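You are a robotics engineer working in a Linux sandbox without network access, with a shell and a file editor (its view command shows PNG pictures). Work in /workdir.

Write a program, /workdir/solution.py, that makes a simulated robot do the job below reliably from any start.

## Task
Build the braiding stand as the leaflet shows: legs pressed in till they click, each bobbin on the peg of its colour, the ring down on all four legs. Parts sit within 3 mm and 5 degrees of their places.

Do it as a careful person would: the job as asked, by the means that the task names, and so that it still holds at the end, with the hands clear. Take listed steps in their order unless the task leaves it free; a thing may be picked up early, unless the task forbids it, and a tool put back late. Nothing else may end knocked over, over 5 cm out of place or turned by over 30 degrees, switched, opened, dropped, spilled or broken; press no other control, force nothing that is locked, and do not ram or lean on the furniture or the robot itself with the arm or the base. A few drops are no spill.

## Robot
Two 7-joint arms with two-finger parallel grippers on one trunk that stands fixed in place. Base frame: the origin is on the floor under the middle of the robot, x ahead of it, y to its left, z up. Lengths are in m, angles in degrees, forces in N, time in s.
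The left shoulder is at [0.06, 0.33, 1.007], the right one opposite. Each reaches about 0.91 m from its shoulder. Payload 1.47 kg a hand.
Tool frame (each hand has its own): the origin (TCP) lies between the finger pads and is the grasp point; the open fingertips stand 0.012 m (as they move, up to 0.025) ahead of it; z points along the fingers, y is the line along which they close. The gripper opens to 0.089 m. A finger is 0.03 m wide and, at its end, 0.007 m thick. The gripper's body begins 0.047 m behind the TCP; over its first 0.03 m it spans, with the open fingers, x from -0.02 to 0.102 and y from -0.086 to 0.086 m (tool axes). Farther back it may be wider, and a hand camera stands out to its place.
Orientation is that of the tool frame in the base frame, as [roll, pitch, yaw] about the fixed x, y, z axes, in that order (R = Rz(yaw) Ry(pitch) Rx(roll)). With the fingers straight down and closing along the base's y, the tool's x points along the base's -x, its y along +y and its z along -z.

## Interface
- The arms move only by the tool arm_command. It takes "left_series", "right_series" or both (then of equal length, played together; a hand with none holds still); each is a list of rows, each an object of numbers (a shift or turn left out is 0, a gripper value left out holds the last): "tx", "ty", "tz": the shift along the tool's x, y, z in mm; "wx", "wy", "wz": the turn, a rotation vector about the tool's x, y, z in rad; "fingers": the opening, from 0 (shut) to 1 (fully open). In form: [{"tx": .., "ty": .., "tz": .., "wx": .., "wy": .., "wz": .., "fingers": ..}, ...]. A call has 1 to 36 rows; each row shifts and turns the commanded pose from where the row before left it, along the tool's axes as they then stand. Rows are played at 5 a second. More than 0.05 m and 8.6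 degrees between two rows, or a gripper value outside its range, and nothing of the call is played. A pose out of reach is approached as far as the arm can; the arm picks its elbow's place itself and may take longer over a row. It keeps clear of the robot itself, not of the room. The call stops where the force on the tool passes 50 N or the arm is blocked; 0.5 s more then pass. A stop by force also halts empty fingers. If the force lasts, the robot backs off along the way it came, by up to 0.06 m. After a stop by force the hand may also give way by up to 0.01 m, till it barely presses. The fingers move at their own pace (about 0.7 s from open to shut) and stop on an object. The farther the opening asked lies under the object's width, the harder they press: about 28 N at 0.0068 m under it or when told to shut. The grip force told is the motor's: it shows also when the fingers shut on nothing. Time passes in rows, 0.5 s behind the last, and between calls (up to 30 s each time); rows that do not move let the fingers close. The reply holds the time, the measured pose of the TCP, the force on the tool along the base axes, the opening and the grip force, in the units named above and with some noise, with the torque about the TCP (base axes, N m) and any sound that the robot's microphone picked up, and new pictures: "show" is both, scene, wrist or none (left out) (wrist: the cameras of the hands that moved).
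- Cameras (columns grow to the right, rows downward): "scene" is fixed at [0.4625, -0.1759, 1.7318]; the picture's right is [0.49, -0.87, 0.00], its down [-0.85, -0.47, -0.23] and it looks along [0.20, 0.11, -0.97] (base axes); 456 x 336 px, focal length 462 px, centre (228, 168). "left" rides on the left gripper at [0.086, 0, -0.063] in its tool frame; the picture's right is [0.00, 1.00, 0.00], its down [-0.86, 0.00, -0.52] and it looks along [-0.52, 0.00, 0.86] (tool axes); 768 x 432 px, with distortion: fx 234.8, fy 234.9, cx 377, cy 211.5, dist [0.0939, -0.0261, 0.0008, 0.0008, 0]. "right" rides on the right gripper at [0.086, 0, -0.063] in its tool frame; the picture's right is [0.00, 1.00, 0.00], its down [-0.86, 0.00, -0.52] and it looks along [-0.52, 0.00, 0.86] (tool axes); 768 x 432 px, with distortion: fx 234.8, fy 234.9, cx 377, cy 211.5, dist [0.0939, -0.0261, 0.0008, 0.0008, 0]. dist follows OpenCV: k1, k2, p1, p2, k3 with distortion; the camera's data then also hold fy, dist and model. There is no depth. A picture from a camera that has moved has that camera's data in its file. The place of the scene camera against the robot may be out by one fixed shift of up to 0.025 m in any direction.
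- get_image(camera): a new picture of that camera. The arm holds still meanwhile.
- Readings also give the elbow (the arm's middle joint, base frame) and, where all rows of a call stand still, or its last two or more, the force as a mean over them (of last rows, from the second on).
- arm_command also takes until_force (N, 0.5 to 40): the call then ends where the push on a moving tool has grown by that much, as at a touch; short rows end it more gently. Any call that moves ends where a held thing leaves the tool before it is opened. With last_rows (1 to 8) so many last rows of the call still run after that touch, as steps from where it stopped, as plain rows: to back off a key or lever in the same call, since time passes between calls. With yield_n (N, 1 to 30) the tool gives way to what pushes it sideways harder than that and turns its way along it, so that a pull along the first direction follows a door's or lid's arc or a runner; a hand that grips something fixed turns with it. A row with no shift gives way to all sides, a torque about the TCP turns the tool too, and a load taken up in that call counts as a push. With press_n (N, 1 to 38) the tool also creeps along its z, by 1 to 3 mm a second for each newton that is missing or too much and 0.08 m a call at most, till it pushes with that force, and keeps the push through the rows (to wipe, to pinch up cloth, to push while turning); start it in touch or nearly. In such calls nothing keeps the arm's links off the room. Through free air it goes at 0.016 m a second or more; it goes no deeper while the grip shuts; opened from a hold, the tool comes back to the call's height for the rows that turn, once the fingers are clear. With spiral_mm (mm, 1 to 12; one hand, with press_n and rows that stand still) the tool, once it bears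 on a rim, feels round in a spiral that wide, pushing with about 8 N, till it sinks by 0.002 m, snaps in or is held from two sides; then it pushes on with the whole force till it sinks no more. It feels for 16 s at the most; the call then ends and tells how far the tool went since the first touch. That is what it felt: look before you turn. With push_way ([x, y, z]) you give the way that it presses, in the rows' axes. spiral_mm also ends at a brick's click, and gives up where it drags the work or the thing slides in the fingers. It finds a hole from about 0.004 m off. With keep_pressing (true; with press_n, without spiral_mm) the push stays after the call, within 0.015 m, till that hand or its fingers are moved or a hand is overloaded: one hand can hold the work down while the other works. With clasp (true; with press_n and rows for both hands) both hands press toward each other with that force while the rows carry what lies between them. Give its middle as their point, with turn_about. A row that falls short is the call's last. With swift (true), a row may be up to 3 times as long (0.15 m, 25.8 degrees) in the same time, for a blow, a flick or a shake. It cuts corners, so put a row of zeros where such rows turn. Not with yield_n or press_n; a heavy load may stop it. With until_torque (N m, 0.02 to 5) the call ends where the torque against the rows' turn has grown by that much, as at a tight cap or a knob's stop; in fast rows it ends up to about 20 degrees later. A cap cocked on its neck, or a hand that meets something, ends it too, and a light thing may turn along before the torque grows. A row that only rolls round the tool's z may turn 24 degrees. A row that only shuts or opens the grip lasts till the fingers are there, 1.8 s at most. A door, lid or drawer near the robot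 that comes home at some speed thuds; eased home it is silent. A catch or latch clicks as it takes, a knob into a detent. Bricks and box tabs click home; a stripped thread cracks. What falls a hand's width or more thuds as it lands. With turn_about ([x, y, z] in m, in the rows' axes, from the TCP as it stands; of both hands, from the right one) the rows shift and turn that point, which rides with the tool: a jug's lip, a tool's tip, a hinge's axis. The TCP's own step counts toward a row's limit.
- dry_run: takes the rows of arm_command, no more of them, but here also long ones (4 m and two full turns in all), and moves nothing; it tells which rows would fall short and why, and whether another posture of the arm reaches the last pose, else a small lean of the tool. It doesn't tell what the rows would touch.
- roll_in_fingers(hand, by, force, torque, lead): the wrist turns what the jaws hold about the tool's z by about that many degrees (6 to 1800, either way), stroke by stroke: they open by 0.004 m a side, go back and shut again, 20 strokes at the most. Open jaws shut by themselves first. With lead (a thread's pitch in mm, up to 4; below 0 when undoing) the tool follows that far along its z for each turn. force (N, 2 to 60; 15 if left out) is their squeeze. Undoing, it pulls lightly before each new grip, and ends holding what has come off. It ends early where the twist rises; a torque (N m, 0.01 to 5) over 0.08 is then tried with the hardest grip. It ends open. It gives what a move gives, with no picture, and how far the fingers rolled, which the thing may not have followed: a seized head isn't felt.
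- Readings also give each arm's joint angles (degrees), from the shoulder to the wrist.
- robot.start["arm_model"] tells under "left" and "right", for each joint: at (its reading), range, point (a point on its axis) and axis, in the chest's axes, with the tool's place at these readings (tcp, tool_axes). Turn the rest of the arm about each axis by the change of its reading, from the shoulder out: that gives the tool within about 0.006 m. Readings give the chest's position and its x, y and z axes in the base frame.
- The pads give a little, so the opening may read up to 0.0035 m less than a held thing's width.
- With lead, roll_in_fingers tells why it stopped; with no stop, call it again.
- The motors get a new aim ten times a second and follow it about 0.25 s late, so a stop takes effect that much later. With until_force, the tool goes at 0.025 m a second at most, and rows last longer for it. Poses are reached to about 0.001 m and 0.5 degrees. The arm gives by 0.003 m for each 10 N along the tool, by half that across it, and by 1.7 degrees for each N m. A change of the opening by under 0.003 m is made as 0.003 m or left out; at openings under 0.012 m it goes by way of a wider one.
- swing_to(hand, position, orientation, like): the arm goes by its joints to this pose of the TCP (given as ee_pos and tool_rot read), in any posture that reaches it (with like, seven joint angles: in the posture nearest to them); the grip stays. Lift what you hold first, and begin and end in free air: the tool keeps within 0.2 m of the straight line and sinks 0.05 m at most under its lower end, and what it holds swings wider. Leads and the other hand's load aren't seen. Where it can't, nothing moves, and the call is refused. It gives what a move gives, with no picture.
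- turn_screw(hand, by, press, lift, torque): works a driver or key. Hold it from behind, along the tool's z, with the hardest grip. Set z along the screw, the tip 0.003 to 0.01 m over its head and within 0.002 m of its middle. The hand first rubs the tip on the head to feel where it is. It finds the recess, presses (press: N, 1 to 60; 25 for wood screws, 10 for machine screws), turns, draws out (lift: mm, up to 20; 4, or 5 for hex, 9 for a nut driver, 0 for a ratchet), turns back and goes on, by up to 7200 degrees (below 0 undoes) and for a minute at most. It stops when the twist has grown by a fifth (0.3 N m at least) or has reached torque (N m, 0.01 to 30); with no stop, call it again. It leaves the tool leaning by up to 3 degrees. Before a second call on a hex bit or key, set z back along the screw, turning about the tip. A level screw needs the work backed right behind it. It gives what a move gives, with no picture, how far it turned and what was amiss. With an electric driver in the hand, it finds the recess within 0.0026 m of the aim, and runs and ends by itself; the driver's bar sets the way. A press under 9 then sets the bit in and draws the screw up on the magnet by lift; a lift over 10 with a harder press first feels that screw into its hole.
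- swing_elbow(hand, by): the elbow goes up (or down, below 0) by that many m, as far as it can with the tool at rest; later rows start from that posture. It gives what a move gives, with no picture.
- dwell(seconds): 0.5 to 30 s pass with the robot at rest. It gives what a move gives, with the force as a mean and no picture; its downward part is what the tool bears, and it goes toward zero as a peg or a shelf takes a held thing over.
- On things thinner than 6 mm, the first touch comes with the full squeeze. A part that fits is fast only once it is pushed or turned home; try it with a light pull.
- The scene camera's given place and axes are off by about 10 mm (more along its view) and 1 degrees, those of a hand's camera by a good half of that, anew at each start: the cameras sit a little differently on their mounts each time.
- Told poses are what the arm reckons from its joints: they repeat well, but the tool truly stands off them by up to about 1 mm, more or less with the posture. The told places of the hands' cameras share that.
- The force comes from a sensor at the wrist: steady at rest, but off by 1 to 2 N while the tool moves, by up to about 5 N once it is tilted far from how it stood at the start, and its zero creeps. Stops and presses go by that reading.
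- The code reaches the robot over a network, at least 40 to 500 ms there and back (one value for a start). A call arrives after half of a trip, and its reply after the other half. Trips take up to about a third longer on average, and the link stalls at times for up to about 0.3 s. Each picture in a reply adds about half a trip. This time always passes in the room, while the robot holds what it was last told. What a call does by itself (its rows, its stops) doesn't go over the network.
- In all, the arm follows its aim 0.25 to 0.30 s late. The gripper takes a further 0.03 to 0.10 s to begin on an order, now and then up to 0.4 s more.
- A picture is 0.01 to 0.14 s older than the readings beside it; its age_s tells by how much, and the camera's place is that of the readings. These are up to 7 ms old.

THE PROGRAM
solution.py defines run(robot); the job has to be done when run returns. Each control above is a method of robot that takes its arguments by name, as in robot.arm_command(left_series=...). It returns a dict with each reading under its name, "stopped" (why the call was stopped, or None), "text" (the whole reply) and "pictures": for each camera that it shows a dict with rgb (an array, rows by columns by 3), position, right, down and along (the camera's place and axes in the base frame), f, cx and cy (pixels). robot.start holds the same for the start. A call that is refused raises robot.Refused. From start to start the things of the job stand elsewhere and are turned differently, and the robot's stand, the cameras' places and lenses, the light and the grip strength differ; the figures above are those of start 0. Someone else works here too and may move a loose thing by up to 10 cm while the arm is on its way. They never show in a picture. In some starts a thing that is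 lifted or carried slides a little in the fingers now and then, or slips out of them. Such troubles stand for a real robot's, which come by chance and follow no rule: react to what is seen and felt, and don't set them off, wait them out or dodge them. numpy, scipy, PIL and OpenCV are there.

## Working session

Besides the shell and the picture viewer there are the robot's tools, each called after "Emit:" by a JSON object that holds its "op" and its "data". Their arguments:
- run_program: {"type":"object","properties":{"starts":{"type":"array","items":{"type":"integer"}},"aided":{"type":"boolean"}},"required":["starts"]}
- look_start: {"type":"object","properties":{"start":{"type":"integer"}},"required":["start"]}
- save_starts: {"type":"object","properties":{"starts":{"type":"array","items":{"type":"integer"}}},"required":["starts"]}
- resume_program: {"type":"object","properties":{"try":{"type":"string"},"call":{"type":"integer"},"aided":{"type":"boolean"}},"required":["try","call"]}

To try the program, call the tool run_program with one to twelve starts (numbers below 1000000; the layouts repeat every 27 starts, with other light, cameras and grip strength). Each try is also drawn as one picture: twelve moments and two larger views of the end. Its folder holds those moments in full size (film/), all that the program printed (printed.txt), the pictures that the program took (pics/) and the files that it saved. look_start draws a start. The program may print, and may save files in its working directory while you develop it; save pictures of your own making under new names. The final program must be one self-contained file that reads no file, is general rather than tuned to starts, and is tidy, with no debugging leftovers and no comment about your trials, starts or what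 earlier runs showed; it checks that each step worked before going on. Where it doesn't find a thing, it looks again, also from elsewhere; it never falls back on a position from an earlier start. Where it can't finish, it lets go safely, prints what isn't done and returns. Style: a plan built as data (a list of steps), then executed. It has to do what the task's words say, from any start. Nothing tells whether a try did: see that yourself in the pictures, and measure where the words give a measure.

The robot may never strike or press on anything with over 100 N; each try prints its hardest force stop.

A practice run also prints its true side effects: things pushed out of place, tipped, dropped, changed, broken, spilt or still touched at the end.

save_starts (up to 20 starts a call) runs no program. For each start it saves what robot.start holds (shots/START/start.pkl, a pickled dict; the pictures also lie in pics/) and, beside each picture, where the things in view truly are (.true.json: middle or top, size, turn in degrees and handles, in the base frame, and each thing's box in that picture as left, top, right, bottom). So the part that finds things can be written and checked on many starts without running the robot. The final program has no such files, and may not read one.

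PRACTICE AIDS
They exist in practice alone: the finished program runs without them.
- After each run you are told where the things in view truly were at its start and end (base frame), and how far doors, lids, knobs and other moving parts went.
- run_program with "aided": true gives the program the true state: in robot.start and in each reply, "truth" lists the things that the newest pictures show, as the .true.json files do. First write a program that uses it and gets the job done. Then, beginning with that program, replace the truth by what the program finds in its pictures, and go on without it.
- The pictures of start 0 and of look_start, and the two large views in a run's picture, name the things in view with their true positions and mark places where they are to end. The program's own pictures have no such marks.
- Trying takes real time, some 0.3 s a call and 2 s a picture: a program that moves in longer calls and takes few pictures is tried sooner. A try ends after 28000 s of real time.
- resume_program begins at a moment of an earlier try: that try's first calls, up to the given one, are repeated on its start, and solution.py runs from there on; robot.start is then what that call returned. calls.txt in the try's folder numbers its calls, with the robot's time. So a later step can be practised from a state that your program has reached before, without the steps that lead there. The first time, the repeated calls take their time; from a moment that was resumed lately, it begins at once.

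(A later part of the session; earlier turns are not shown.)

```bash
cd /workdir; cut -c1-210 runs/008_start2/trace.txt | sed -n 1,229p
```

```text
== find the parts
1 3s swing r 0  [0.4598 -0.3602 1.0200|5.0 34.8 0.0] o88.8 F [ 0.3  0.2 -0.3] J [-28 -40  21 153  38  35 -38] 
2 6s swing l 0  [0.4599 0.3601 1.0201|-4.8 35.0 -0.2] o88.8 F [ 0.3 -0.7 -0.6] J [-28 -40  21 153  38  35 -38] 
6 9s arm_c r 8  [0.6444 -0.3432 1.0209|4.6 25.3 0.2] o88.8 F [ 0.3  0.1 -0.1] J  
9 13s arm_c r 14  [0.6842 -0.3914 1.0202|65.2 54.9 0.1] o88.8 F [ 0.9 -0.6 -1.1] J [-58  33  48  89  34  62 -97] 
12 15s arm_c r 9  [0.6540 -0.1712 1.0198|44.8 25.1 -0.2] o88.8 F [ 0.4 -0.2 -0.4] J  
15 18s arm_c r 12  [0.5445 -0.1828 1.0204|-5.0 51.6 0.3] o88.8 F [ 0.4  0.1 -0.1] J [-40 -31  63 147  21   2  14] 
17 20s swing r 0  [0.4596 -0.3602 1.0200|5.2 35.0 -0.0] o88.8 F [ 0.4  0.4 -0.2] J [-28 -40  21 153  38  35 -39] 
19 23s arm_c l 11  [0.6451 0.1385 1.0195|-4.9 24.9 -0.1] o88.8 F [-0.1 -0.4  0.2] J [-36  20  64 103 -35  47  36] 
22 27s arm_c l 14  [0.6831 0.1876 1.0201|-65.3 55.0 0.5] o88.8 F [ 0.6 -1.7 -1. ] J [-63  67  90 104 -34  37 -42] 
25 30s arm_c l 9  [0.6541 -0.0320 1.0199|-45.0 24.8 0.1] o88.8 F [ 0.3 -0.7 -0.5] J  
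28 33s arm_c l 12  [0.5441 -0.0211 1.0203|5.1 52.0 -0.2] o88.8 F [ 0.6 -0.5 -0.8] J [  0   7  48 116 -72  45  99] 
   calib True base err[ 0.  -1.3  0.9] t0.0/0 y-0.3 0.7408775138271256 [array([ 3.5, -0.5,  9.2,  0.3,  0.1,  0.1]), array([-2.6, -6. ,  1. , -0.5,  0.1,  0.1])]
   find 8 ring err[-0.4 -0.6  1.1] t0.1/0 y-0.4
   find 8 leg board err[ 0.3 -1.2  0.9] t0.0/0
   find 8 green bobbin err[ 0.3 -1.5  1. ] t0.2/0
   find 8 blue bobbin err[ 0.5 -1.2  1.3] t0.4/0
   find 8 yellow bobbin err[ 0.2 -0.5  1.2] t0.1/0
   find 8 red bobbin err[ 0.2 -1.5  1.2] t0.2/0
== press in the leg by the green peg
30 52s swing l 0  [0.4597 0.3605 1.0206|-5.1 35.1 -0.0] o88.8 F [ 0.5  0.  -0.5] J [-28 -40  21 153  38  35 -39] 
   CHOOSE leg right cost 0.1 final [0.5711 0.1528 0.8172|44.8 40.2 0.3] [0.7273 -0.1337 0.8117|15.0 40.0 -0.0] 0.0216
32 56s arm_c r 19  [0.5716 0.1526 1.0211|44.7 40.5 0.1] o40.0 F [ 0.7 -0.5 -0.5] J [-96 -27 133  97  43  26 -30] 
   look 10 ?leg err[ 0.4 -0.9  0.4] t0.3/0
34 63s arm_c r 8 {'until_force': 6} [0.5704 0.1524 0.8871|44.8 40.3 0.3] o40.0 F [ 0.3 -0.3 -0.6] J  
   look 11 leg err[ 0.1 -1.2  0.4] t1.0/0
36 65s arm_c r 2  [0.5714 0.1519 0.8772|44.1 40.2 1.5] o40.0 F [ 0.6 -0.5 -0.5] J  
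37 68s arm_c r 5 {'until_force': 6} [0.5713 0.1529 0.8166|44.4 40.0 1.0] o40.0 F [ 0.5 -0.4 -0.6] J  
38 69s arm_c r 1  [0.5713 0.1528 0.8167|44.4 40.0 1.0] o21.6 F [ 0.6 -0.6 -0.5] J  
39 71s arm_c r 6  [0.5710 0.1518 0.8671|44.4 40.0 1.0] o21.6 F [ 0.8 -0.3 -1. ] J  
   CHOOSE leg right cost 0.1 final [0.5710 0.1518 0.8671|44.4 40.0 1.0] [0.7273 -0.1337 0.8117|14.9 40.0 -0.0] 0.0216
41 75s arm_c r 15  [0.7280 -0.1338 0.8963|14.9 39.8 0.1] o21.6 F [ 0.4  0.  -0.9] J [-120  -42  131  100   73   20  -48] 
   held 12 True leg err[ 0.  -2.   0.6] t0.5/0 chg [-0.1 -1.   1.2 -0.2  0.3  0. ]
   look 12 base err[-0.2 -2.   1.1] t0.1/0 y-0.4
43 78s arm_c r 3 {'until_force': 6} [0.7277 -0.1328 0.8613|14.9 39.8 0.2] o21.6 F [ 0.5  0.2 -0.6] J  
   held 13 True leg err[ 0.9 -1.9  0.4] t0.1/0 chg [ 0.2  0.1 -0.2  0.2 -0.4 -0. ]
   look 13 base err[-0.1 -2.2  1. ] t0.1/0 y-0.4
   slide_in [0.7270 -0.1338 0.8107|14.7 39.8 0.1]
45 80s arm_c r 3  [0.7269 -0.1341 0.8317|14.5 40.1 0.0] o21.6 F [ 0.7 -0.1 -0.5] J  
46 81s arm_c r 2  [0.7267 -0.1344 0.8307|14.8 39.6 0.2] o21.6 F [ 0.6  0.  -0.4] J  
47 83s arm_c r 9 {'until_force': 5} [0.7280 -0.1336 0.8111|15.0 39.8 -0.1] o21.6 F [ 0.9 -0.3  1. ] J  row 9 (right hand): the force on the tool changed by as much as was asked; the commanded pose now l
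48 85s arm_c r 6 {'until_force': 20} [0.7285 -0.1337 0.8109|14.7 39.7 0.1] o21.6 F [-6.  -1.7 11.1] J  
49 87s arm_c r 1  [0.7281 -0.1336 0.8110|14.9 39.7 -0.0] o29.1 F [ 0.5  0.1 -0.2] J  
50 89s arm_c r 5  [0.7296 -0.1331 0.8739|14.9 39.8 -0.0] o29.1 F [ 0.3  0.1 -0.3] J  
   look 14 base err[-0.1 -2.3  0.9] t0.1/0 y-0.4; leg err[-1.1 -2.6 -0.5] t1.2/0
   PRESS the leg by the green peg [ 0.8 -0.3  1.1] False
52 91s arm_c r 3  [0.7291 -0.1330 0.9225|14.9 39.7 -0.0] o29.1 F [ 0.2  0.1 -0.3] J  
53 92s arm_c r 6  [0.7407 -0.1323 0.9232|14.9 10.3 -0.2] o0.0 F [0.4 0.1 0.2] J  
   look 15 base err[ 0.6 -0.8  0.6] t0.1/0 y-0.4; leg err[-0.4 -0.9 -0.5] t0.8/0
55 94s arm_c r 3  [0.7408 -0.1296 0.9024|14.9 9.9 0.0] o0.0 F [0.1 0.3 0. ] J  
56 96s arm_c r 7 {'until_force': 4} [0.7414 -0.1295 0.8923|14.9 9.9 0.0] o0.0 F [0.1 0.  1. ] J  row 6 (right hand): the force on the tool changed by as much as was asked; the commanded pose now l
57 100s arm_c r 14 {'until_force': 38} [0.7420 -0.1297 0.8910|15.0 10.1 -0.1] o0.0 F [-7.7 -1.3 21.7] J   heard: snap
58 101s arm_c r 5  [0.7422 -0.1299 0.9438|14.9 9.9 0.0] o0.0 F [-0.1  0.2 -0.1] J  
   look 16 base err[ 0.3 -0.9  0.4] t0.1/0 y-0.3; leg err[-0.2 -0.8 -0.7] t0.6/0
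== press in the leg by the blue peg
61 108s arm_c r 17  [0.4615 -0.3610 1.0209|5.4 35.0 -0.0] o0.0 F [ 0.   0.1 -0.4] J [-47 -46  35 151  54  45 -50] 
62 109s swing r 0  [0.4603 -0.3602 1.0206|5.0 34.9 -0.1] o0.0 F [0.3 0.2 0. ] J [-28 -40  21 153  38  35 -38] 
   CHOOSE leg left cost 0.1 final [0.6283 0.1556 0.8170|-15.2 40.1 0.2] [0.7162 -0.0540 0.8112|-30.0 39.9 -0.1] 0.0216
64 112s arm_c l 10  [0.6285 0.1557 1.0214|-15.1 40.0 0.3] o39.2 F [ 0.5 -0.2 -0.6] J [-48   1  64 125  -8  14   9] 
   look 17 leg err[0.5 0.2 1.4] t1.2/0
66 119s arm_c l 8 {'until_force': 6} [0.6282 0.1558 0.8860|-15.2 40.0 0.3] o39.2 F [ 0.7 -0.6 -1.1] J  
   look 18 leg err[0.  0.1 0.8] t2.2/0
68 121s arm_c l 2  [0.6276 0.1540 0.8776|-16.6 40.3 2.6] o39.2 F [ 0.9 -0.8 -0.6] J  
69 124s arm_c l 5 {'until_force': 6} [0.6276 0.1579 0.8173|-17.0 40.1 3.2] o39.2 F [ 0.2 -0.4 -0.5] J  
70 125s arm_c l 1  [0.6272 0.1572 0.8177|-16.9 40.1 3.0] o21.6 F [-0.4 -2.1 -0.5] J  
71 127s arm_c l 6  [0.6276 0.1577 0.8678|-17.0 40.1 3.2] o21.6 F [ 0.2 -0.4 -1.1] J  
   CHOOSE leg left cost 0.1 final [0.6276 0.1577 0.8678|-17.0 40.1 3.2] [0.7163 -0.0538 0.8112|-34.0 39.9 -0.1] 0.0216
73 130s arm_c l 12  [0.7158 -0.0543 0.8976|-34.1 39.8 -0.3] o21.6 F [ 0.3 -0.8 -1.1] J [  0  49  39  84 -55  20  29] 
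   held 19 True leg err[-0.8 -0.8  0.2] t0.1/0 chg [-0.2 -1.7 -3.6 -0.  -0.4  0. ]
   look 19 base err[-0.5 -0.8  0.1] t0.0/0 y-0.2
75 133s arm_c l 3 {'until_force': 6} [0.7155 -0.0541 0.8606|-33.6 39.7 -0.3] o21.6 F [ 0.5 -1.1 -1.3] J  
   held 20 True leg err[-0.9 -1.5 -0.3] t0.0/0 chg [ 0.2  0.   0.6  0.  -0.  -0. ]
   look 20 base err[-0.7 -1.2  0.3] t0.0/0 y-0.2
   slide_in [0.7152 -0.0523 0.8142|-33.7 39.7 -0.3]
77 135s arm_c l 3  [0.7159 -0.0517 0.8347|-33.6 39.8 -0.4] o21.6 F [ 0.5 -1.1 -1.6] J  
78 136s arm_c l 2  [0.7159 -0.0530 0.8349|-33.6 39.8 -0.3] o21.6 F [ 0.5 -0.8 -1.5] J  
79 139s arm_c l 9 {'until_force': 5} [0.7151 -0.0526 0.8148|-34.5 39.7 0.2] o21.6 F [0.4 0.1 2.7] J  
80 141s arm_c l 7 {'until_force': 20} [0.7157 -0.0530 0.8145|-34.6 39.7 0.3] o21.6 F [-5.5  4.2 12.1] J  
81 143s arm_c l 1  [0.7156 -0.0530 0.8145|-34.5 39.6 0.2] o29.6 F [ 0.2 -0.7 -0.9] J  
82 144s arm_c l 5  [0.7160 -0.0536 0.8746|-34.5 39.6 0.2] o29.6 F [ 0.5 -0.6 -0.8] J  
   look 21 base err[-0.7 -1.1  0.3] t0.0/0 y-0.2; leg err[-2.5  0.1 -0.3] t1.5/0
   PRESS the leg by the blue peg [1.5 0.4 1.5] False
85 151s arm_c l 24  [0.4590 0.3598 1.0193|-4.9 35.4 -0.2] o29.6 F [ 0.7 -0.6 -0.7] J [-136   54  134  152  -52   42   26] 
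86 154s swing l 0  [0.4595 0.3599 1.0209|-5.0 35.3 0.0] o29.6 F [ 0.3 -0.3 -0.7] J [-28 -40  21 153  38  34 -38] 
87 158s arm_c r 15  [0.7231 -0.0507 1.0209|30.0 15.1 -0.2] o0.0 F [ 0.3  0.  -0.3] J [  3  47  40  51 -29  73   3] 
   look 22 base err[-0.5 -0.3  0.6] t0.0/0 y-0.2; leg err[-1.7 -0.1 -1.6] t0.4/0
89 163s arm_c r 6 {'until_force': 6} [0.7229 -0.0506 0.9243|30.4 14.8 0.1] o0.0 F [0.2 0.1 0. ] J  
   look 23 base err[-0.7 -0.5  0.7] t0.1/0 y-0.2; leg err[-1.6 -0.2 -1.7] t0.4/0
91 165s arm_c r 3  [0.7246 -0.0510 0.9021|29.9 15.2 -0.2] o0.0 F [-0.1 -0.1 -0.2] J  
92 167s arm_c r 7 {'until_force': 4} [0.7250 -0.0502 0.8931|29.8 15.3 -0.0] o0.0 F [0.2 0.2 0.1] J  row 6 (right hand): the force on the tool changed by as much as was asked; the commanded pose now l
93 170s arm_c r 14 {'until_force': 38} [0.7283 -0.0495 0.8928|29.8 15.5 0.1] o0.0 F [-4.5 -3.9 19.6] J  
94 172s arm_c r 5  [0.7270 -0.0488 0.9448|29.8 15.1 0.3] o0.0 F [ 0.3  0.3 -0.3] J  
   look 24 base err[-0.5 -0.6  0.8] t0.1/0 y-0.2; leg err[-0.9  0.  -0.9] t0.4/0
   PRESS the leg by the blue peg [ 0.1 -0.6  0.4] False
96 174s arm_c r 2  [0.7251 -0.0521 0.9231|30.0 14.9 -0.2] o0.0 F [ 0.2 -0.2 -0.1] J  
   look 25 base err[-0.7 -0.5  0.7] t0.1/0 y-0.2; leg err[-1.  -0.  -0.9] t0.3/0
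98 176s arm_c r 3  [0.7254 -0.0507 0.9034|29.8 15.2 0.3] o0.0 F [ 0.3  0.1 -0.1] J  
99 177s arm_c r 8 {'until_force': 4} [0.7253 -0.0500 0.8933|30.4 14.9 -0.2] o0.0 F [0.2 0.1 0.3] J  row 6 (right hand): the force on the tool changed by as much as was asked; the commanded pose now l
100 181s arm_c r 14 {'until_force': 38} [0.7288 -0.0490 0.8926|30.5 15.7 -0.3] o0.0 F [-2.8 -2.2 19.5] J  
101 182s arm_c r 5  [0.7278 -0.0487 0.9448|30.5 14.9 -0.2] o0.0 F [ 0.2  0.2 -0.5] J  
   look 26 base err[-0.4 -0.3  0.5] t0.1/0 y-0.2; leg err[-0.8  0.2 -1.2] t0.4/0
== press in the leg by the yellow peg
104 189s arm_c r 19  [0.4589 -0.3592 1.0208|4.5 34.9 0.2] o0.0 F [0.3 0.3 0.1] J [-28 -40  21 153  37  35 -37] 
105 190s swing r 0  [0.4600 -0.3595 1.0208|5.0 34.9 0.2] o0.0 F [ 0.3  0.  -0.2] J [-28 -40  20 153  37  35 -38] 
   CHOOSE leg left cost 0.1 final [0.6862 0.1556 0.8169|-15.3 40.2 0.5] [0.6510 -0.1414 0.8114|-44.9 40.0 -0.1] 0.0216
107 193s arm_c l 12  [0.6861 0.1546 1.0208|-15.1 40.0 0.4] o39.6 F [ 0.5 -0.7 -0.7] J [-29  15  46 111 -30  19  22] 
   look 27 ?leg err[-0.6 -2.2  0.1] t0.4/0
109 200s arm_c l 8 {'until_force': 6} [0.6862 0.1560 0.8867|-15.4 40.4 0.5] o39.6 F [ 0.6 -0.6 -0.6] J  
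   look 28 leg err[ 0.8 -1.7  0.4] t0.9/0
111 202s arm_c l 2  [0.6880 0.1567 0.8774|-14.8 40.6 -0.4] o39.6 F [ 0.4 -1.2 -0.7] J  
112 205s arm_c l 5 {'until_force': 6} [0.6884 0.1562 0.8175|-14.9 41.1 -0.3] o39.6 F [ 0.1 -0.6 -1.1] J  
113 206s arm_c l 1  [0.6883 0.1566 0.8173|-15.0 41.1 -0.1] o21.6 F [ 0.8  0.2 -0.9] J  
114 208s arm_c l 6  [0.6876 0.1554 0.8674|-14.9 41.1 -0.3] o21.6 F [ 0.4 -0.8 -1.2] J  
115 DRY left hand would fall short: row 10 (row 10: the arm is stretched; short by 0.02 m and 1.0 degrees; another posture of the arm reaches the last pose)
116 DRY left hand would fall short: row 10, 11 (row 10: joint 7 at its end (1 is at the shoulder); short by 0.01 m and 0.0 degrees; another posture of the arm reaches the last pose)
117 DRY left hand would fall short: row 9, 10 (row 9: the arm is stretched; short by 0.03 m and 5.0 degrees; another posture of the arm reaches the last pose)
118 DRY left hand would fall short: row 8, 9, 10, 11 (row 8: joint 7 at its end (1 is at the shoulder); short by 0.014 m and 1.0 degrees; another posture of the arm reaches the last pose)
119 DRY left hand would fall short: row 8, 9, 10 (row 8: the arm is stretched; short by 0.03 m and 7.0 degrees; another posture of the arm reaches the last pose)
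120 DRY left hand would fall short: row 6, 7, 8, 9, 10, 11 (row 6: joint 7 at its end (1 is at the shoulder); short by 0.007 m and 1.0 degrees; another posture of the arm reaches the last pose)
121 DRY left hand would fall short: row 5, 6, 7, 8, 9, 10, 11 (row 5: joint 7 at its end (1 is at the shoulder); short by 0.011 m and 1.0 degrees; another posture of the arm reaches the last pose)
   CHOOSE leg left cost 7.2 RELAY [0.6876 0.1554 0.8674|-14.9 41.1 -0.3] [0.5705 0.1563 0.8182|-22.9 40.0 0.0] 0.0216
123 216s arm_c l 5  [0.5706 0.1575 0.8692|-22.9 39.9 0.2] o21.6 F [ 0.6 -0.3 -0.6] J  
   held 29 True leg err[ -1.9  -0.9 -18.5] t3.5/1 chg [ -3.5  -0.1 -18.8  -1.4  -3.3  -0. ]
   look 29 
   CHOOSE leg left cost 0.1 final [0.5706 0.1575 0.8692|-22.9 39.9 0.2] [0.6553 -0.1433 0.8302|-37.9 36.3 -0.1] 0.0216
126 221s arm_c l 14  [0.6546 -0.1440 0.8960|-37.8 36.4 -0.6] o21.6 F [ 0.7 -1.  -0.7] J [  4  53  48  80 -64  31  36] 
127 223s arm_c l 2 {'until_force': 6} [0.6563 -0.1433 0.8803|-37.6 36.1 -0.2] o21.6 F [ 0.4 -0.8 -1. ] J  
   held 30 True leg err[-1.  -1.3 -0.8] t4.0/5 chg [ 1.8 -1.6 18.5  2.3  2.9 -0. ]
   look 30 base err[-0.4 -1.   0.7] t0.0/0 y-0.1
   CHOOSE leg left cost 0.3 final [0.6563 -0.1433 0.8803|-37.6 36.1 -0.2] [0.6532 -0.1423 0.8117|-37.9 40.1 -0.1] 0.0216
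130 225s arm_c l 2  [0.6529 -0.1421 0.8614|-38.0 40.3 -0.1] o21.6 F [ 0.5 -1.  -1. ] J  
   held 31 True leg err[-1.  -1.1  0.2] t0.1/1 chg [ 0.2  0.2  0.8  0.2  0.1 -0. ]
   look 31 base err[-0.3 -0.9  0.9] t0.0/0 y-0.1
   slide_in [0.6532 -0.1423 0.8112|-37.8 40.3 -0.2]
132 227s arm_c l 3  [0.6530 -0.1423 0.8317|-38.1 40.3 -0.1] o21.6 F [ 0.7 -1.  -1.4] J  
133 228s arm_c l 2  [0.6531 -0.1423 0.8316|-37.5 40.3 -0.0] o21.6 F [ 0.9 -1.1 -1. ] J  
134 231s arm_c l 9 {'until_force': 5} [0.6529 -0.1424 0.8144|-38.0 40.4 -0.2] o21.6 F [ 0.5 -1.6 -1.8] J  row 8 (left hand): the force on the tool changed by as much as was asked; the commanded pose now li
135 233s arm_c l 8 {'until_force': 20} [0.6535 -0.1430 0.8114|-38.1 40.3 0.0] o21.6 F [-5.4  4.4  9. ] J  
136 234s arm_c l 1  [0.6535 -0.1428 0.8115|-38.0 40.3 -0.1] o30.4 F [ 0.7 -1.1 -0.6] J  
137 236s arm_c l 5  [0.6548 -0.1429 0.8748|-38.1 40.3 -0.1] o30.4 F [ 0.5 -1.1 -0.9] J  
   look 32 base err[-0.4 -0.8  1.1] t0.0/0 y-0.1; leg err[-1.3 -0.4  0.2] t1.2/0
   PRESS the leg by the yellow peg [0.9 0.1 1.2] False
140 242s arm_c l 25  [0.4595 0.3597 1.0192|-4.9 35.0 -0.3] o30.4 F [ 0.5 -0.8 -0.3] J [-128   60  130  151  -59   50   31] 
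141 249s swing l 0  [0.4601 0.3596 1.0207|-4.7 35.0 -0.0] o30.4 F [ 0.6 -0.5 -0.3] J [-28 -40  21 153  38  35 -38] 
142 251s arm_c r 11  [0.6634 -0.1406 1.0209|14.9 10.0 -0.1] o0.0 F [ 0.2 -0.2  0.4] J [-16  30  47  79 -25  70  16] 
   look 33 base err[-0.1 -0.5  0.3] t0.1/0 y-0.3; leg err[-1.  -1.1 -0.8] t0.5/0
144 257s arm_c r 6 {'until_force': 6} [0.6621 -0.1408 0.9233|14.9 10.1 -0.1] o0.0 F [-0.1  0.2  0.5] J  
   look 34 base err[-0.2 -0.3  0.1] t0.2/0 y-0.3; leg err[-1.  -1.1 -1.2] t0.5/0
146 258s arm_c r 3  [0.6632 -0.1412 0.9020|15.5 10.0 -0.0] o0.0 F [ 0.3 -0.1  0.1] J  
147 260s arm_c r 7 {'until_force': 4} [0.6641 -0.1412 0.8921|15.0 9.9 0.0] o0.0 F [0.2 0.1 0.8] J  row 6 (right hand): the force on the tool changed by as much as was asked; the commanded pose now l
148 264s arm_c r 14 {'until_force': 38} [0.6678 -0.1403 0.8919|15.2 10.4 -0.3] o0.0 F [-6.3 -4.9 24.1] J  
149 265s arm_c r 5  [0.6664 -0.1407 0.9438|15.0 10.0 -0.0] o0.0 F [ 0.1  0.1 -0.4] J  
   look 35 base err[-0.2 -0.4 -0.1] t0.1/0 y-0.3; leg err[-1.1 -1.2 -1.3] t0.3/0
   PRESS the leg by the yellow peg [ 0.7 -0.4  0.1] False
151 267s arm_c r 2  [0.6623 -0.1416 0.9222|15.0 10.0 -0.1] o0.0 F [ 0.1  0.  -0.1] J  
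   look 36 base err[-0.1 -0.3  0.4] t0.2/0 y-0.3; leg err[-1.1 -1.3 -1.2] t0.6/0
153 269s arm_c r 3  [0.6635 -0.1418 0.9015|15.0 10.0 -0.0] o0.0 F [ 0.1  0.2 -0.1] J  
154 270s arm_c r 7 {'until_force': 4} [0.6625 -0.1413 0.8923|15.0 9.9 -0.0] o0.0 F [0.3 0.3 0.4] J  row 5 (right hand): the force on the tool changed by as much as was asked; the commanded pose now l
155 274s arm_c r 14 {'until_force': 38} [0.6670 -0.1404 0.8918|14.9 10.3 0.2] o0.0 F [-7.5 -4.1 24.5] J  
156 275s arm_c r 5  [0.6657 -0.1413 0.9443|14.9 10.0 0.4] o0.0 F [ 0.1  0.1 -0.2] J  
   look 37 base err[-0.4 -0.2  0.1] t0.1/0 y-0.3; leg err[-1.3 -1.1 -1.4] t0.5/0
== press in the leg by the red peg
159 281s arm_c r 16  [0.4593 -0.3590 1.0210|5.2 35.0 -0.3] o0.0 F [ 0.4  0.4 -0.2] J [-28 -40  21 153  38  35 -38] 
160 282s swing r 0  [0.4596 -0.3601 1.0212|5.2 35.0 -0.3] o0.0 F [ 0.3  0.2 -0.2] J [-28 -40  21 153  38  35 -38] 
   CHOOSE leg left cost 0.1 final [0.7444 0.1552 0.8167|-15.0 40.1 -0.0] [0.6386 -0.0650 0.8110|-29.9 39.9 -0.1] 0.0216
162 285s arm_c l 13  [0.7446 0.1553 1.0206|-15.2 40.2 0.1] o39.2 F [ 0.4 -0.6 -0.6] J [-20  26  39  97 -34  24  21] 
   look 38 leg err[-0.5 -0.9  0.5] t0.7/0
164 292s arm_c l 8 {'until_force': 6} [0.7442 0.1548 0.8871|-15.1 40.2 0.1] o39.2 F [ 0.9 -0.8 -0.4] J  
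   look 39 leg err[-3.9  0.2  2.3] t4.1/0
166 293s arm_c l 2  [0.7406 0.1565 0.8793|-15.5 35.9 0.9] o39.2 F [ 0.6 -0.5 -0.6] J  
167 296s arm_c l 5 {'until_force': 6} [0.7415 0.1570 0.8194|-15.5 35.9 0.9] o39.2 F [ 0.5 -0.7 -0.4] J  
168 297s arm_c l 1  [0.7415 0.1570 0.8194|-15.5 35.9 0.9] o21.6 F [ 0.4 -0.8 -0.5] J  
169 299s arm_c l 6  [0.7410 0.1569 0.8696|-15.4 35.9 0.9] o21.6 F [ 0.6 -0.5 -0.8] J  
   CHOOSE leg left cost 0.1 final [0.7410 0.1569 0.8696|-15.4 35.9 0.9] [0.6389 -0.0646 0.8110|-39.3 39.9 -0.2] 0.0216
171 303s arm_c l 12  [0.6396 -0.0650 0.8830|-39.5 40.0 0.2] o21.6 F [ 0.8 -0.8 -0.8] J [  4  37  29 101 -52   8  32] 
172 304s arm_c l 3 {'until_force': 6} [0.6396 -0.0644 0.8779|-39.4 40.0 0.1] o21.6 F [ 1.1 -0.8  0. ] J  row 2 (left hand): the force on the tool changed by as much as was asked; the commanded pose now li
   MISHAP the hand touched something on its way down
   CHOOSE leg left cost 0.1 final [0.6396 -0.0644 0.8779|-39.4 40.0 0.1] [0.6389 -0.0646 0.8110|-39.3 39.9 -0.2] 0.0216
174 306s arm_c l 2  [0.6421 -0.0660 0.8774|-39.5 41.2 0.3] o21.6 F [ 1.   0.5 16.5] J  
175 307s arm_c l 2 {'until_force': 6} [0.6429 -0.0665 0.8764|-39.9 41.6 0.6] o21.6 F [ 0.7 -0.6 -1. ] J  row 1 (left hand): the force on the tool changed by as much as was asked; the commanded pose now li
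   MISHAP the hand touched something on its way down
   CHOOSE leg left cost 0.1 final [0.6429 -0.0665 0.8764|-39.9 41.6 0.6] [0.6389 -0.0646 0.8110|-39.3 39.9 -0.2] 0.0216
177 309s arm_c l 2  [0.6430 -0.0661 0.8762|-39.1 41.7 0.3] o21.6 F [ 2.4 -0.6 13.5] J  
178 310s arm_c l 2 {'until_force': 6} [0.6430 -0.0666 0.8760|-39.4 41.0 -0.1] o21.6 F [ 0.6 -0.8 -1. ] J  row 1 (left hand): the force on the tool changed by as much as was asked; the commanded pose now li
   MISHAP the hand touched something on its way down
   CHOOSE leg left cost 0.1 final [0.6430 -0.0666 0.8760|-39.4 41.0 -0.1] [0.6389 -0.0646 0.8110|-39.3 39.9 -0.2] 0.0216
180 312s arm_c l 2  [0.6428 -0.0662 0.8760|-39.4 40.7 0.1] o21.6 F [ 1.9 -0.2 13.9] J  
181 313s arm_c l 2 {'until_force': 6} [0.6436 -0.0655 0.8758|-39.1 39.5 -0.3] o21.6 F [ 0.1 -0.4  0.2] J  row 1 (left hand): the force on the tool changed by as much as was asked; the commanded pose now li
   MISHAP the hand touched something on its way down
   CHOOSE leg left cost 0.1 final [0.6436 -0.0655 0.8758|-39.1 39.5 -0.3] [0.6389 -0.0646 0.8110|-39.3 39.9 -0.2] 0.0216
183 314s arm_c l 2  [0.6421 -0.0657 0.8759|-39.5 40.9 0.3] o21.6 F [ 1.5  1.3 14.6] J  
184 316s arm_c l 2 {'until_force': 6} [0.6422 -0.0670 0.8751|-39.3 39.8 0.1] o21.6 F [ 0.9 -0.7 -0.8] J  row 1 (left hand): the force on the tool changed by as much as was asked; the commanded pose now li
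   MISHAP the hand touched something on its way down
   CHOOSE leg left cost 0.1 final [0.6422 -0.0670 0.8751|-39.3 39.8 0.1] [0.6389 -0.0646 0.8110|-39.3 39.9 -0.2] 0.0216
186 317s arm_c l 2  [0.6410 -0.0654 0.8751|-39.2 40.6 0.0] o21.6 F [ 1.  -0.1 12.7] J  
187 318s arm_c l 2 {'until_force': 6} [0.6414 -0.0643 0.8746|-39.4 39.9 -0.5] o21.6 F [ 0.4 -0.8 -0.6] J  row 1 (left hand): the force on the tool changed by as much as was asked; the commanded pose now li
   MISHAP the hand touched something on its way down
   CHOOSE leg left cost 0.1 final [0.6414 -0.0643 0.8746|-39.4 39.9 -0.5] [0.6389 -0.0646 0.8110|-39.3 39.9 -0.2] 0.0216
189 320s arm_c l 2  [0.6407 -0.0660 0.8746|-39.4 40.6 0.4] o21.6 F [ 0.8  0.9 12.4] J  
190 321s arm_c l 2 {'until_force': 6} [0.6410 -0.0663 0.8744|-39.0 40.0 -0.1] o21.6 F [ 0.  -0.3  0.4] J  row 1 (left hand): the force on the tool changed by as much as was asked; the commanded pose now li
   MISHAP the hand touched something on its way down
   CHOOSE leg left cost 0.1 final [0.6410 -0.0663 0.8744|-39.0 40.0 -0.1] [0.6389 -0.0646 0.8110|-39.3 39.9 -0.2] 0.0216
192 323s arm_c l 2  [0.6405 -0.0663 0.8743|-39.6 40.6 0.2] o21.6 F [ 0.9  1.  12.6] J  
193 324s arm_c l 2 {'until_force': 6} [0.6402 -0.0665 0.8741|-39.5 40.2 0.0] o21.6 F [ 0.3 -0.7  0.1] J  row 1 (left hand): the force on the tool changed by as much as was asked; the commanded pose now li
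   MISHAP the hand touched something on its way down
   CHOOSE leg left cost 0.1 RELAY [0.6402 -0.0665 0.8741|-39.5 40.2 0.0] [0.7442 0.1550 0.8182|-9.4 40.0 0.0] 0.0216
195 329s arm_c l 10  [0.7439 0.1554 0.8741|-9.7 39.3 0.4] o21.6 F [ 0.6 -0.6 -0.5] J [  1  34  11 100 -48   7  44] 
196 330s arm_c l 2 {'until_force': 6} [0.7438 0.1544 0.8682|-9.3 39.9 -0.2] o21.6 F [ 0.3 -0.5 -0.7] J  
   held 40 True leg err[-4.   2.  28.8] t0.4/1 chg [  0.    1.2 -18.5  -0.1  -0.5   0. ]
   look 40  LOST green bobbin LOST red bobbin
   CHOOSE leg left cost 0.1 RELAY [0.7438 0.1544 0.8682|-9.3 39.9 -0.2] [0.7443 0.1537 0.8368|-9.4 39.5 0.0] 0.0216
199 333s arm_c l 2  [0.7447 0.1539 0.8875|-9.7 39.5 0.4] o21.6 F [ 1.  -0.6 -0.5] J  
   held 41 True leg err[-2.9  1.8 10.7] t0.9/1 chg [  0.3   0.1 -18.4   0.2   0.8   0. ]
   look 41 
   CHOOSE leg left cost 0.1 RELAY [0.7447 0.1539 0.8875|-9.7 39.5 0.4] [0.7435 0.1539 0.8551|-9.4 40.3 -0.1] 0.0216
202 337s arm_c l 2  [0.7435 0.1542 0.9039|-9.0 40.3 -0.4] o21.6 F [ 0.8 -0.8 -0.9] J  
   held 42 True leg err[-2.3  0.4 12.5] t0.9/1 chg [ 1.4 -2.2  2.3  0.3  0.8 -0. ]
   look 42 
   slide_in [0.7416 0.1563 0.8527|-9.2 41.1 -0.3]
204 338s arm_c l 3  [0.7408 0.1559 0.8734|-9.2 41.4 -0.2] o21.6 F [ 0.6 -0.6 -0.6] J  
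205 339s arm_c l 2  [0.7425 0.1563 0.8735|-9.2 40.9 -0.2] o21.6 F [ 0.5 -0.4 -1.1] J  
206 341s arm_c l 9 {'until_force': 5} [0.7428 0.1563 0.8647|-9.2 40.9 -0.2] o21.6 F [ 0.5 -0.1  0. ] J  row 6 (left hand): the force on the tool changed by as much as was asked; the commanded pose now li
207 358s arm_c l 5 {'press_n': 14} [0.7483 0.1597 0.8635|-9.0 41.6 -2.3] o22.4 F [-2.3 -7.1  6.6] J   the left tool went since the first touch: [0.0049, 0.0039, -0.0012]
208 360s arm_c l 5  [0.7501 0.1700 0.9271|-9.4 41.3 -0.4] o22.0 F [ 0.6 -0.5 -0.8] J  
   MISHAP the leg has not gone in
209 364s arm_c l 12 {'until_force': 4} [0.7501 0.1690 0.8631|-9.4 41.3 -0.4] o21.6 F [ 0.9 -0.6 -0.4] J  row 3 (left hand): the force on the tool changed by as much as was asked; the commanded pose now li
210 365s arm_c l 1  [0.7499 0.1702 0.8631|-9.4 41.3 -0.4] o29.6 F [ 0.7 -0.6 -0.6] J  
211 366s arm_c l 5  [0.7498 0.1705 0.9333|-9.4 41.3 -0.5] o29.6 F [ 0.9 -0.5 -0.4] J  
real 447.01718187332153 cpu 57.008586728
```

View /workdir/runs/008_start2/film.png

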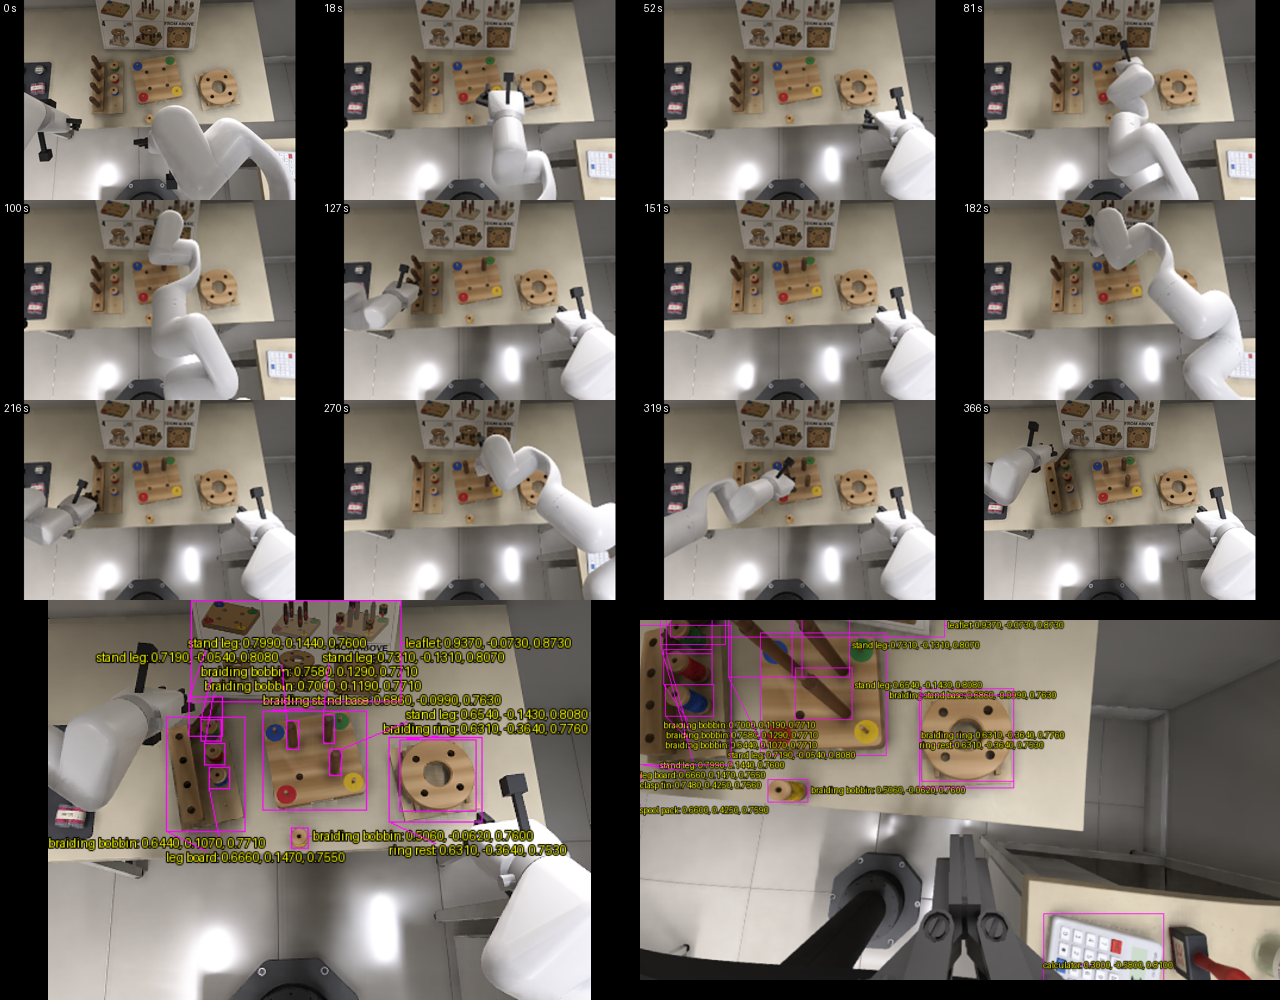

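```bash
cd /workdir; ls runs/008_start2/pics | head -100 | tr '\n' ' '; cat dev/mont.py; cat dev/data.py; sed -n 165,174p runs/008_start2/calls.txt | cut -c1-250; cat runs/008_start2/printed.txt | tail -5 | cut -c1-300
```

```text
000_left.json 000_left.png 000_right.json 000_right.png 000_scene.json 000_scene.png 004_left.json 004_left.png 005_right.json 005_right.png 008_right.json 008_right.png 012_right.json 012_right.png 015_right.json 015_right.png 019_right.json 019_right.png 023_left.json 023_left.png 027_left.json 027_left.png 031_left.json 031_left.png 034_left.json 034_left.png 039_right.json 039_right.png 042_right.json 042_right.png 051_right.json 051_right.png 053_right.json 053_right.png 062_right.json 062_right.png 066_right.json 066_right.png 072_right.json 072_right.png 079_left.json 079_left.png 082_left.json 082_left.png 090_left.json 090_left.png 092_left.json 092_left.png 101_left.json 101_left.png 107_right.json 107_right.png 110_right.json 110_right.png 116_right.json 116_right.png 118_right.json 118_right.png 124_right.json 124_right.png 131_left.json 131_left.png 133_left.json 133_left.png 149_left.json 149_left.png 153_left.json 153_left.png 156_left.json 156_left.png 164_left.json 164_left.png 170_right.json 170_right.png 173_right.json 173_right.png 178_right.json 178_right.png 180_right.json 180_right.png 186_right.json 186_right.png 193_left.json 193_left.png 195_left.json 195_left.png 229_left.json 229_left.png 232_left.json 232_left.png 236_left.json 236_left.png import sys,cv2,numpy as np,os
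def mont(files,out,cols=2,scale=1.0):
    ims=[]
    for f in files:
        im=cv2.imread(f) if isinstance(f,str) else f
        im=cv2.resize(im,None,fx=scale,fy=scale,interpolation=cv2.INTER_CUBIC if scale>1 else cv2.INTER_AREA)
        if isinstance(f,str): cv2.putText(im,os.path.basename(f)[:-4],(4,16),0,0.55,(0,0,255),2)
        ims.append(im)
    h=max(i.shape[0] for i in ims); w=max(i.shape[1] for i in ims)
    rows=-(-len(ims)//cols); M=np.zeros((rows*h,cols*w,3),np.uint8)
    for k,i in enumerate(ims): M[k//cols*h:k//cols*h+i.shape[0],k%cols*w:k%cols*w+i.shape[1]]=i
    cv2.imwrite(out,M)
if __name__=='__main__': mont(sys.argv[4:],sys.argv[1],int(sys.argv[2]),float(sys.argv[3]))
import pickle,glob,numpy as np,sys,os
sys.path.insert(0,'/workdir/dev')
os.system('cat /workdir/src/[a-z]_*.py > /workdir/dev/sol.py')
from sol import *
import sol
np.set_printoptions(precision=4,suppress=True,linewidth=170)
_s=pickle.load(open('/workdir/shots/0/start.pkl','rb'))
def campose(p): return pose_of(p['position'],Rotation.from_matrix(np.column_stack([p['right'],p['down'],p['along']])).as_matrix())
MOUNT=inverse(pose_of(_s['left_ee_pos'],Rotation.from_euler('xyz',_s['left_tool_rot'],degrees=True).as_matrix()))@campose(_s['pictures']['left'])
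def toolpose(p): return campose(p)@inverse(MOUNT)
SURVEYS=[1,5,6,12,13,17,18,19,21,22,23,24]
def log(name): return pickle.load(open(f'/workdir/runs/{name}/log.pkl','rb'))
def truth(L):
    out={}
    for t,c,r in L:
        for th in r['truth']: out[(th['name'],tuple(th['centre']))]=th
    return list(out.values())
PAL=np.array([(200,200,200),(120,180,230),(30,60,110),(0,0,255),(0,200,0),(255,60,0),(0,230,255),(255,0,255),(255,255,255)],float)
def classimg(v):
    return np.clip(np.einsum('kij,kc->ijc',v.matches[:7],PAL[:7]),0,255).astype(np.uint8)
def draw(v,things,sc=1,gain=1.3):
    im=cv2.resize(np.clip(v.rgb[:,:,::-1]*gain,0,255).astype(np.uint8),None,fx=sc,fy=sc,interpolation=cv2.INTER_CUBIC)
    things=[t for t in things if t.pose is not None]
    for t in things:
        m=match_edges(t,v,[o for o in things if o is not t],2)
        if m is None: continue
        uv=v.project(m[0])[0]
        for q,e,w in zip(uv,m[2],m[3]):
            good=np.linalg.norm(q-e)<1.2 and w>0.25
            cv2.circle(im,tuple(((q+0.5)*sc-0.5).round().astype(int).tolist()),0 if sc<2 else 1,(0,255,0) if good else (0,0,255),-1)
    return im
def views_of(L,cams=None,opening=0.0887):
    cams=cams or {'left':Camera(np.eye(4)),'right':Camera(np.eye(4))}
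    return [View(r['pictures'][c],cams[c],toolpose(r['pictures'][c]),opening,i) for i,(t,c,r) in enumerate(L) if c!='scene'],cams
165 291.6 s get_image
166 293.1 s arm_command
167 296.3 s arm_command
168 297.3 s arm_command
169 299.2 s arm_command
170 299.8 s dry_run
171 303.0 s arm_command
172 304.3 s arm_command
173 304.9 s dry_run
174 305.9 s arm_command
press in the leg by the red peg: the hand touched something on its way down.
press in the leg by the red peg: the hand touched something on its way down.
press in the leg by the red peg: the hand touched something on its way down.
While clearing up: the leg has not gone in.
Not done: press in the leg by the red peg; put the green bobbin on its peg; put the blue bobbin on its peg; put the yellow bobbin on its peg; put the red bobbin on its peg; check the legs and the bobbins; put the ring down on the legs; check the whole stand; take the hands away.
```

```bash
cd /workdir/runs/008_start2/pics; python3 /workdir/dev/mont.py /workdir/v/a.png 2 0.85 149_left.png 153_left.png 195_left.png 229_left.png 232_left.png 236_left.png; cd /workdir; python3 - <<'E'
import pickle,numpy as np
S=pickle.load(open('runs/008_start2/shots.pkl','rb'))
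for k in (38,39,40,41,42):
    s=S[k]; print(k,s['call'],s['tool'][:3,3].round(4),[(t['name'][-5:],t['centre'],t['tilt'],t.get('yaw')) for t in s['truth'] if t['name'] in('stand leg','leg board')])
print(S[40]['pic'].keys())
E
```

```text
38 163 [0.7446 0.1553 1.0206] [('d leg', [0.731, -0.131, 0.807], 0, -120.0), ('d leg', [0.719, -0.054, 0.808], 0, -113.0), ('d leg', [0.654, -0.143, 0.808], 0, -114.0), ('d leg', [0.748, 0.156, 0.813], 0, -91.0), ('board', [0.66, 0.121, 0.755], 0, -91.0)]
39 165 [0.7442 0.1548 0.8871] [('d leg', [0.731, -0.131, 0.807], 0, -120.0), ('d leg', [0.719, -0.054, 0.808], 0, -113.0), ('d leg', [0.654, -0.143, 0.808], 0, -114.0), ('d leg', [0.748, 0.156, 0.813], 0, -91.0), ('board', [0.66, 0.121, 0.755], 0, -91.0)]
40 197 [0.7438 0.1544 0.8682] [('d leg', [0.731, -0.131, 0.807], 0, -120.0), ('d leg', [0.719, -0.054, 0.808], 0, -113.0), ('d leg', [0.654, -0.143, 0.808], 0, -114.0), ('d leg', [0.751, 0.153, 0.817], 1, -88.0), ('board', [0.664, 0.138, 0.755], 0, -83.0)]
41 200 [0.7447 0.1539 0.8875] [('d leg', [0.731, -0.131, 0.807], 0, -120.0), ('d leg', [0.719, -0.054, 0.808], 0, -113.0), ('d leg', [0.654, -0.143, 0.808], 0, -114.0), ('d leg', [0.751, 0.153, 0.836], 1, -88.0), ('board', [0.664, 0.138, 0.755], 0, -83.0)]
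42 203 [0.7435 0.1542 0.9039] [('d leg', [0.731, -0.131, 0.807], 0, -120.0), ('d leg', [0.719, -0.054, 0.808], 0, -113.0), ('d leg', [0.654, -0.143, 0.808], 0, -114.0), ('d leg', [0.751, 0.152, 0.853], 1, -88.0), ('board', [0.664, 0.138, 0.755], 0, -83.0)]
dict_keys(['position', 'right', 'down', 'along', 'f', 'cx', 'cy', 'fy', 'dist', 'model', 'age_s'])
```

View /workdir/v/a.png

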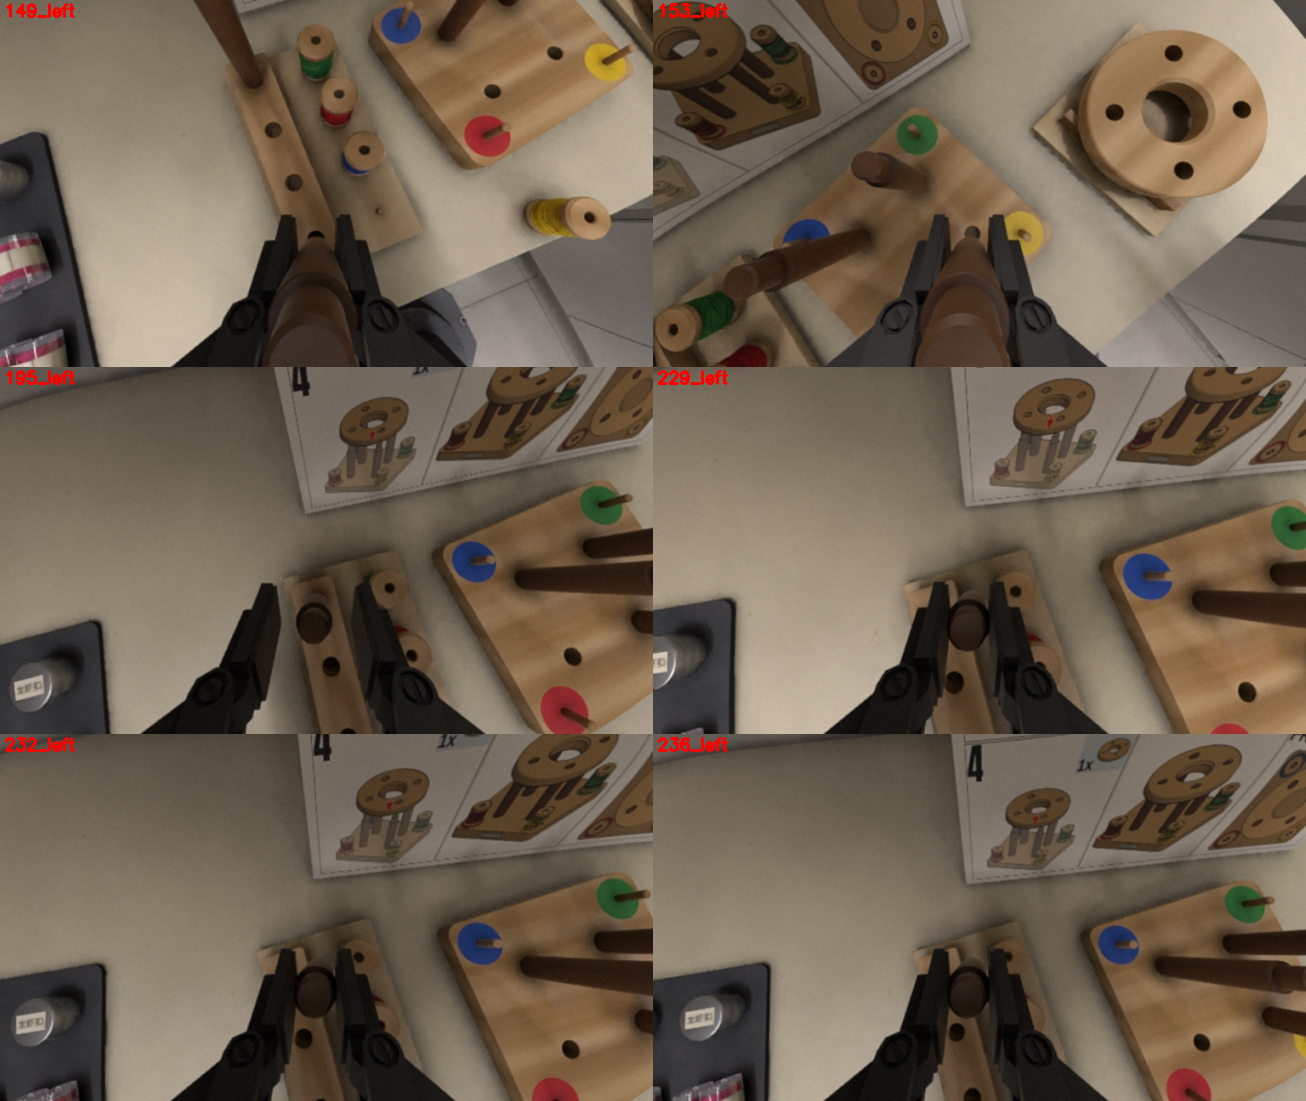

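```bash
cd /workdir; grep -n -i -E "press|snap" runs/00[456]_start*/printed.txt | cut -c1-260 | head -50
```

```text
runs/005_start2/printed.txt:17:press15 t 23.9 left [0.7282, -0.13, 0.8447] [-179.8, -40.7, -35.1] F [-8.9, 5.2, 15.2] M [0.12, 0.12, 0.02] o 0.0216 28.1 stop None ['heard: snap']
runs/005_start2/printed.txt:18:press30 t 26.5 left [0.7325, -0.1333, 0.8269] [-179.9, -41.9, -35.0] F [-2.9, 0.7, 22.8] M [-0.04, 0.05, 0.04] o 0.0212 28.4 stop None []
runs/005_start2/printed.txt:19:press38 t 29.7 left [0.7336, -0.1338, 0.8111] [-180.0, -42.1, -35.0] F [0.2, -0.8, 0.9] M [0.02, 0.0, 0.02] o 0.0212 27.6 stop stopped in row 10 (left hand): the arm was blocked; the commanded pose is now the measured one ['stops
runs/005_start2/printed.txt:35:press15 t 51.6 left [0.7168, -0.0528, 0.837] [-179.9, -40.9, -35.5] F [-2.7, -0.4, 14.8] M [0.0, 0.11, 0.03] o 0.0216 28.2 stop None ['stops so far: 1']
runs/005_start2/printed.txt:36:press30 t 54.3 left [0.7196, -0.0548, 0.8177] [-179.8, -41.8, -35.7] F [-3.4, -1.3, 23.3] M [-0.05, 0.06, 0.0] o 0.0216 27.8 stop None ['heard: snap', 'stops so far: 1']
runs/005_start2/printed.txt:37:press38 t 56.9 left [0.7205, -0.0558, 0.7971] [-179.9, -41.9, -35.5] F [-9.6, 0.6, 37.8] M [0.17, 0.4, 0.08] o 0.0212 27.6 stop None ['stops so far: 1']
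runs/005_start2/printed.txt:53:spiral t 88.2 left [0.6509, -0.1417, 0.795] [-179.9, -43.1, -34.2] F [0.5, -0.5, -0.1] M [0.02, -0.01, 0.05] o 0.0216 28.2 stop stopped in row 5 (left hand): it sank and bears again, or is held from two sides; the commanded pose 
runs/005_start2/printed.txt:54:press38 t 90.9 left [0.6518, -0.1424, 0.7926] [180.0, -44.3, -34.0] F [-20.7, 12.0, 37.2] M [0.31, 0.33, 0.07] o 0.0216 27.7 stop None ['stops so far: 1']
runs/005_start2/printed.txt:70:press15 t 113.2 left [0.6779, -0.0044, 0.8359] [-179.9, -40.5, -35.0] F [-5.4, 1.3, 14.9] M [0.06, 0.03, 0.02] o 0.0216 28.2 stop None ['heard: snap', 'stops so far: 1']
runs/005_start2/printed.txt:71:press30 t 115.8 left [0.681, -0.0066, 0.8181] [-179.9, -41.2, -34.9] F [-3.1, -0.6, 23.2] M [0.01, 0.03, 0.08] o 0.0216 27.9 stop None ['stops so far: 1']
runs/005_start2/printed.txt:72:press38 t 118.5 left [0.682, -0.0072, 0.798] [180.0, -41.5, -35.0] F [-8.3, 1.4, 38.7] M [0.12, 0.33, 0.05] o 0.0212 27.8 stop None ['stops so far: 1']
```

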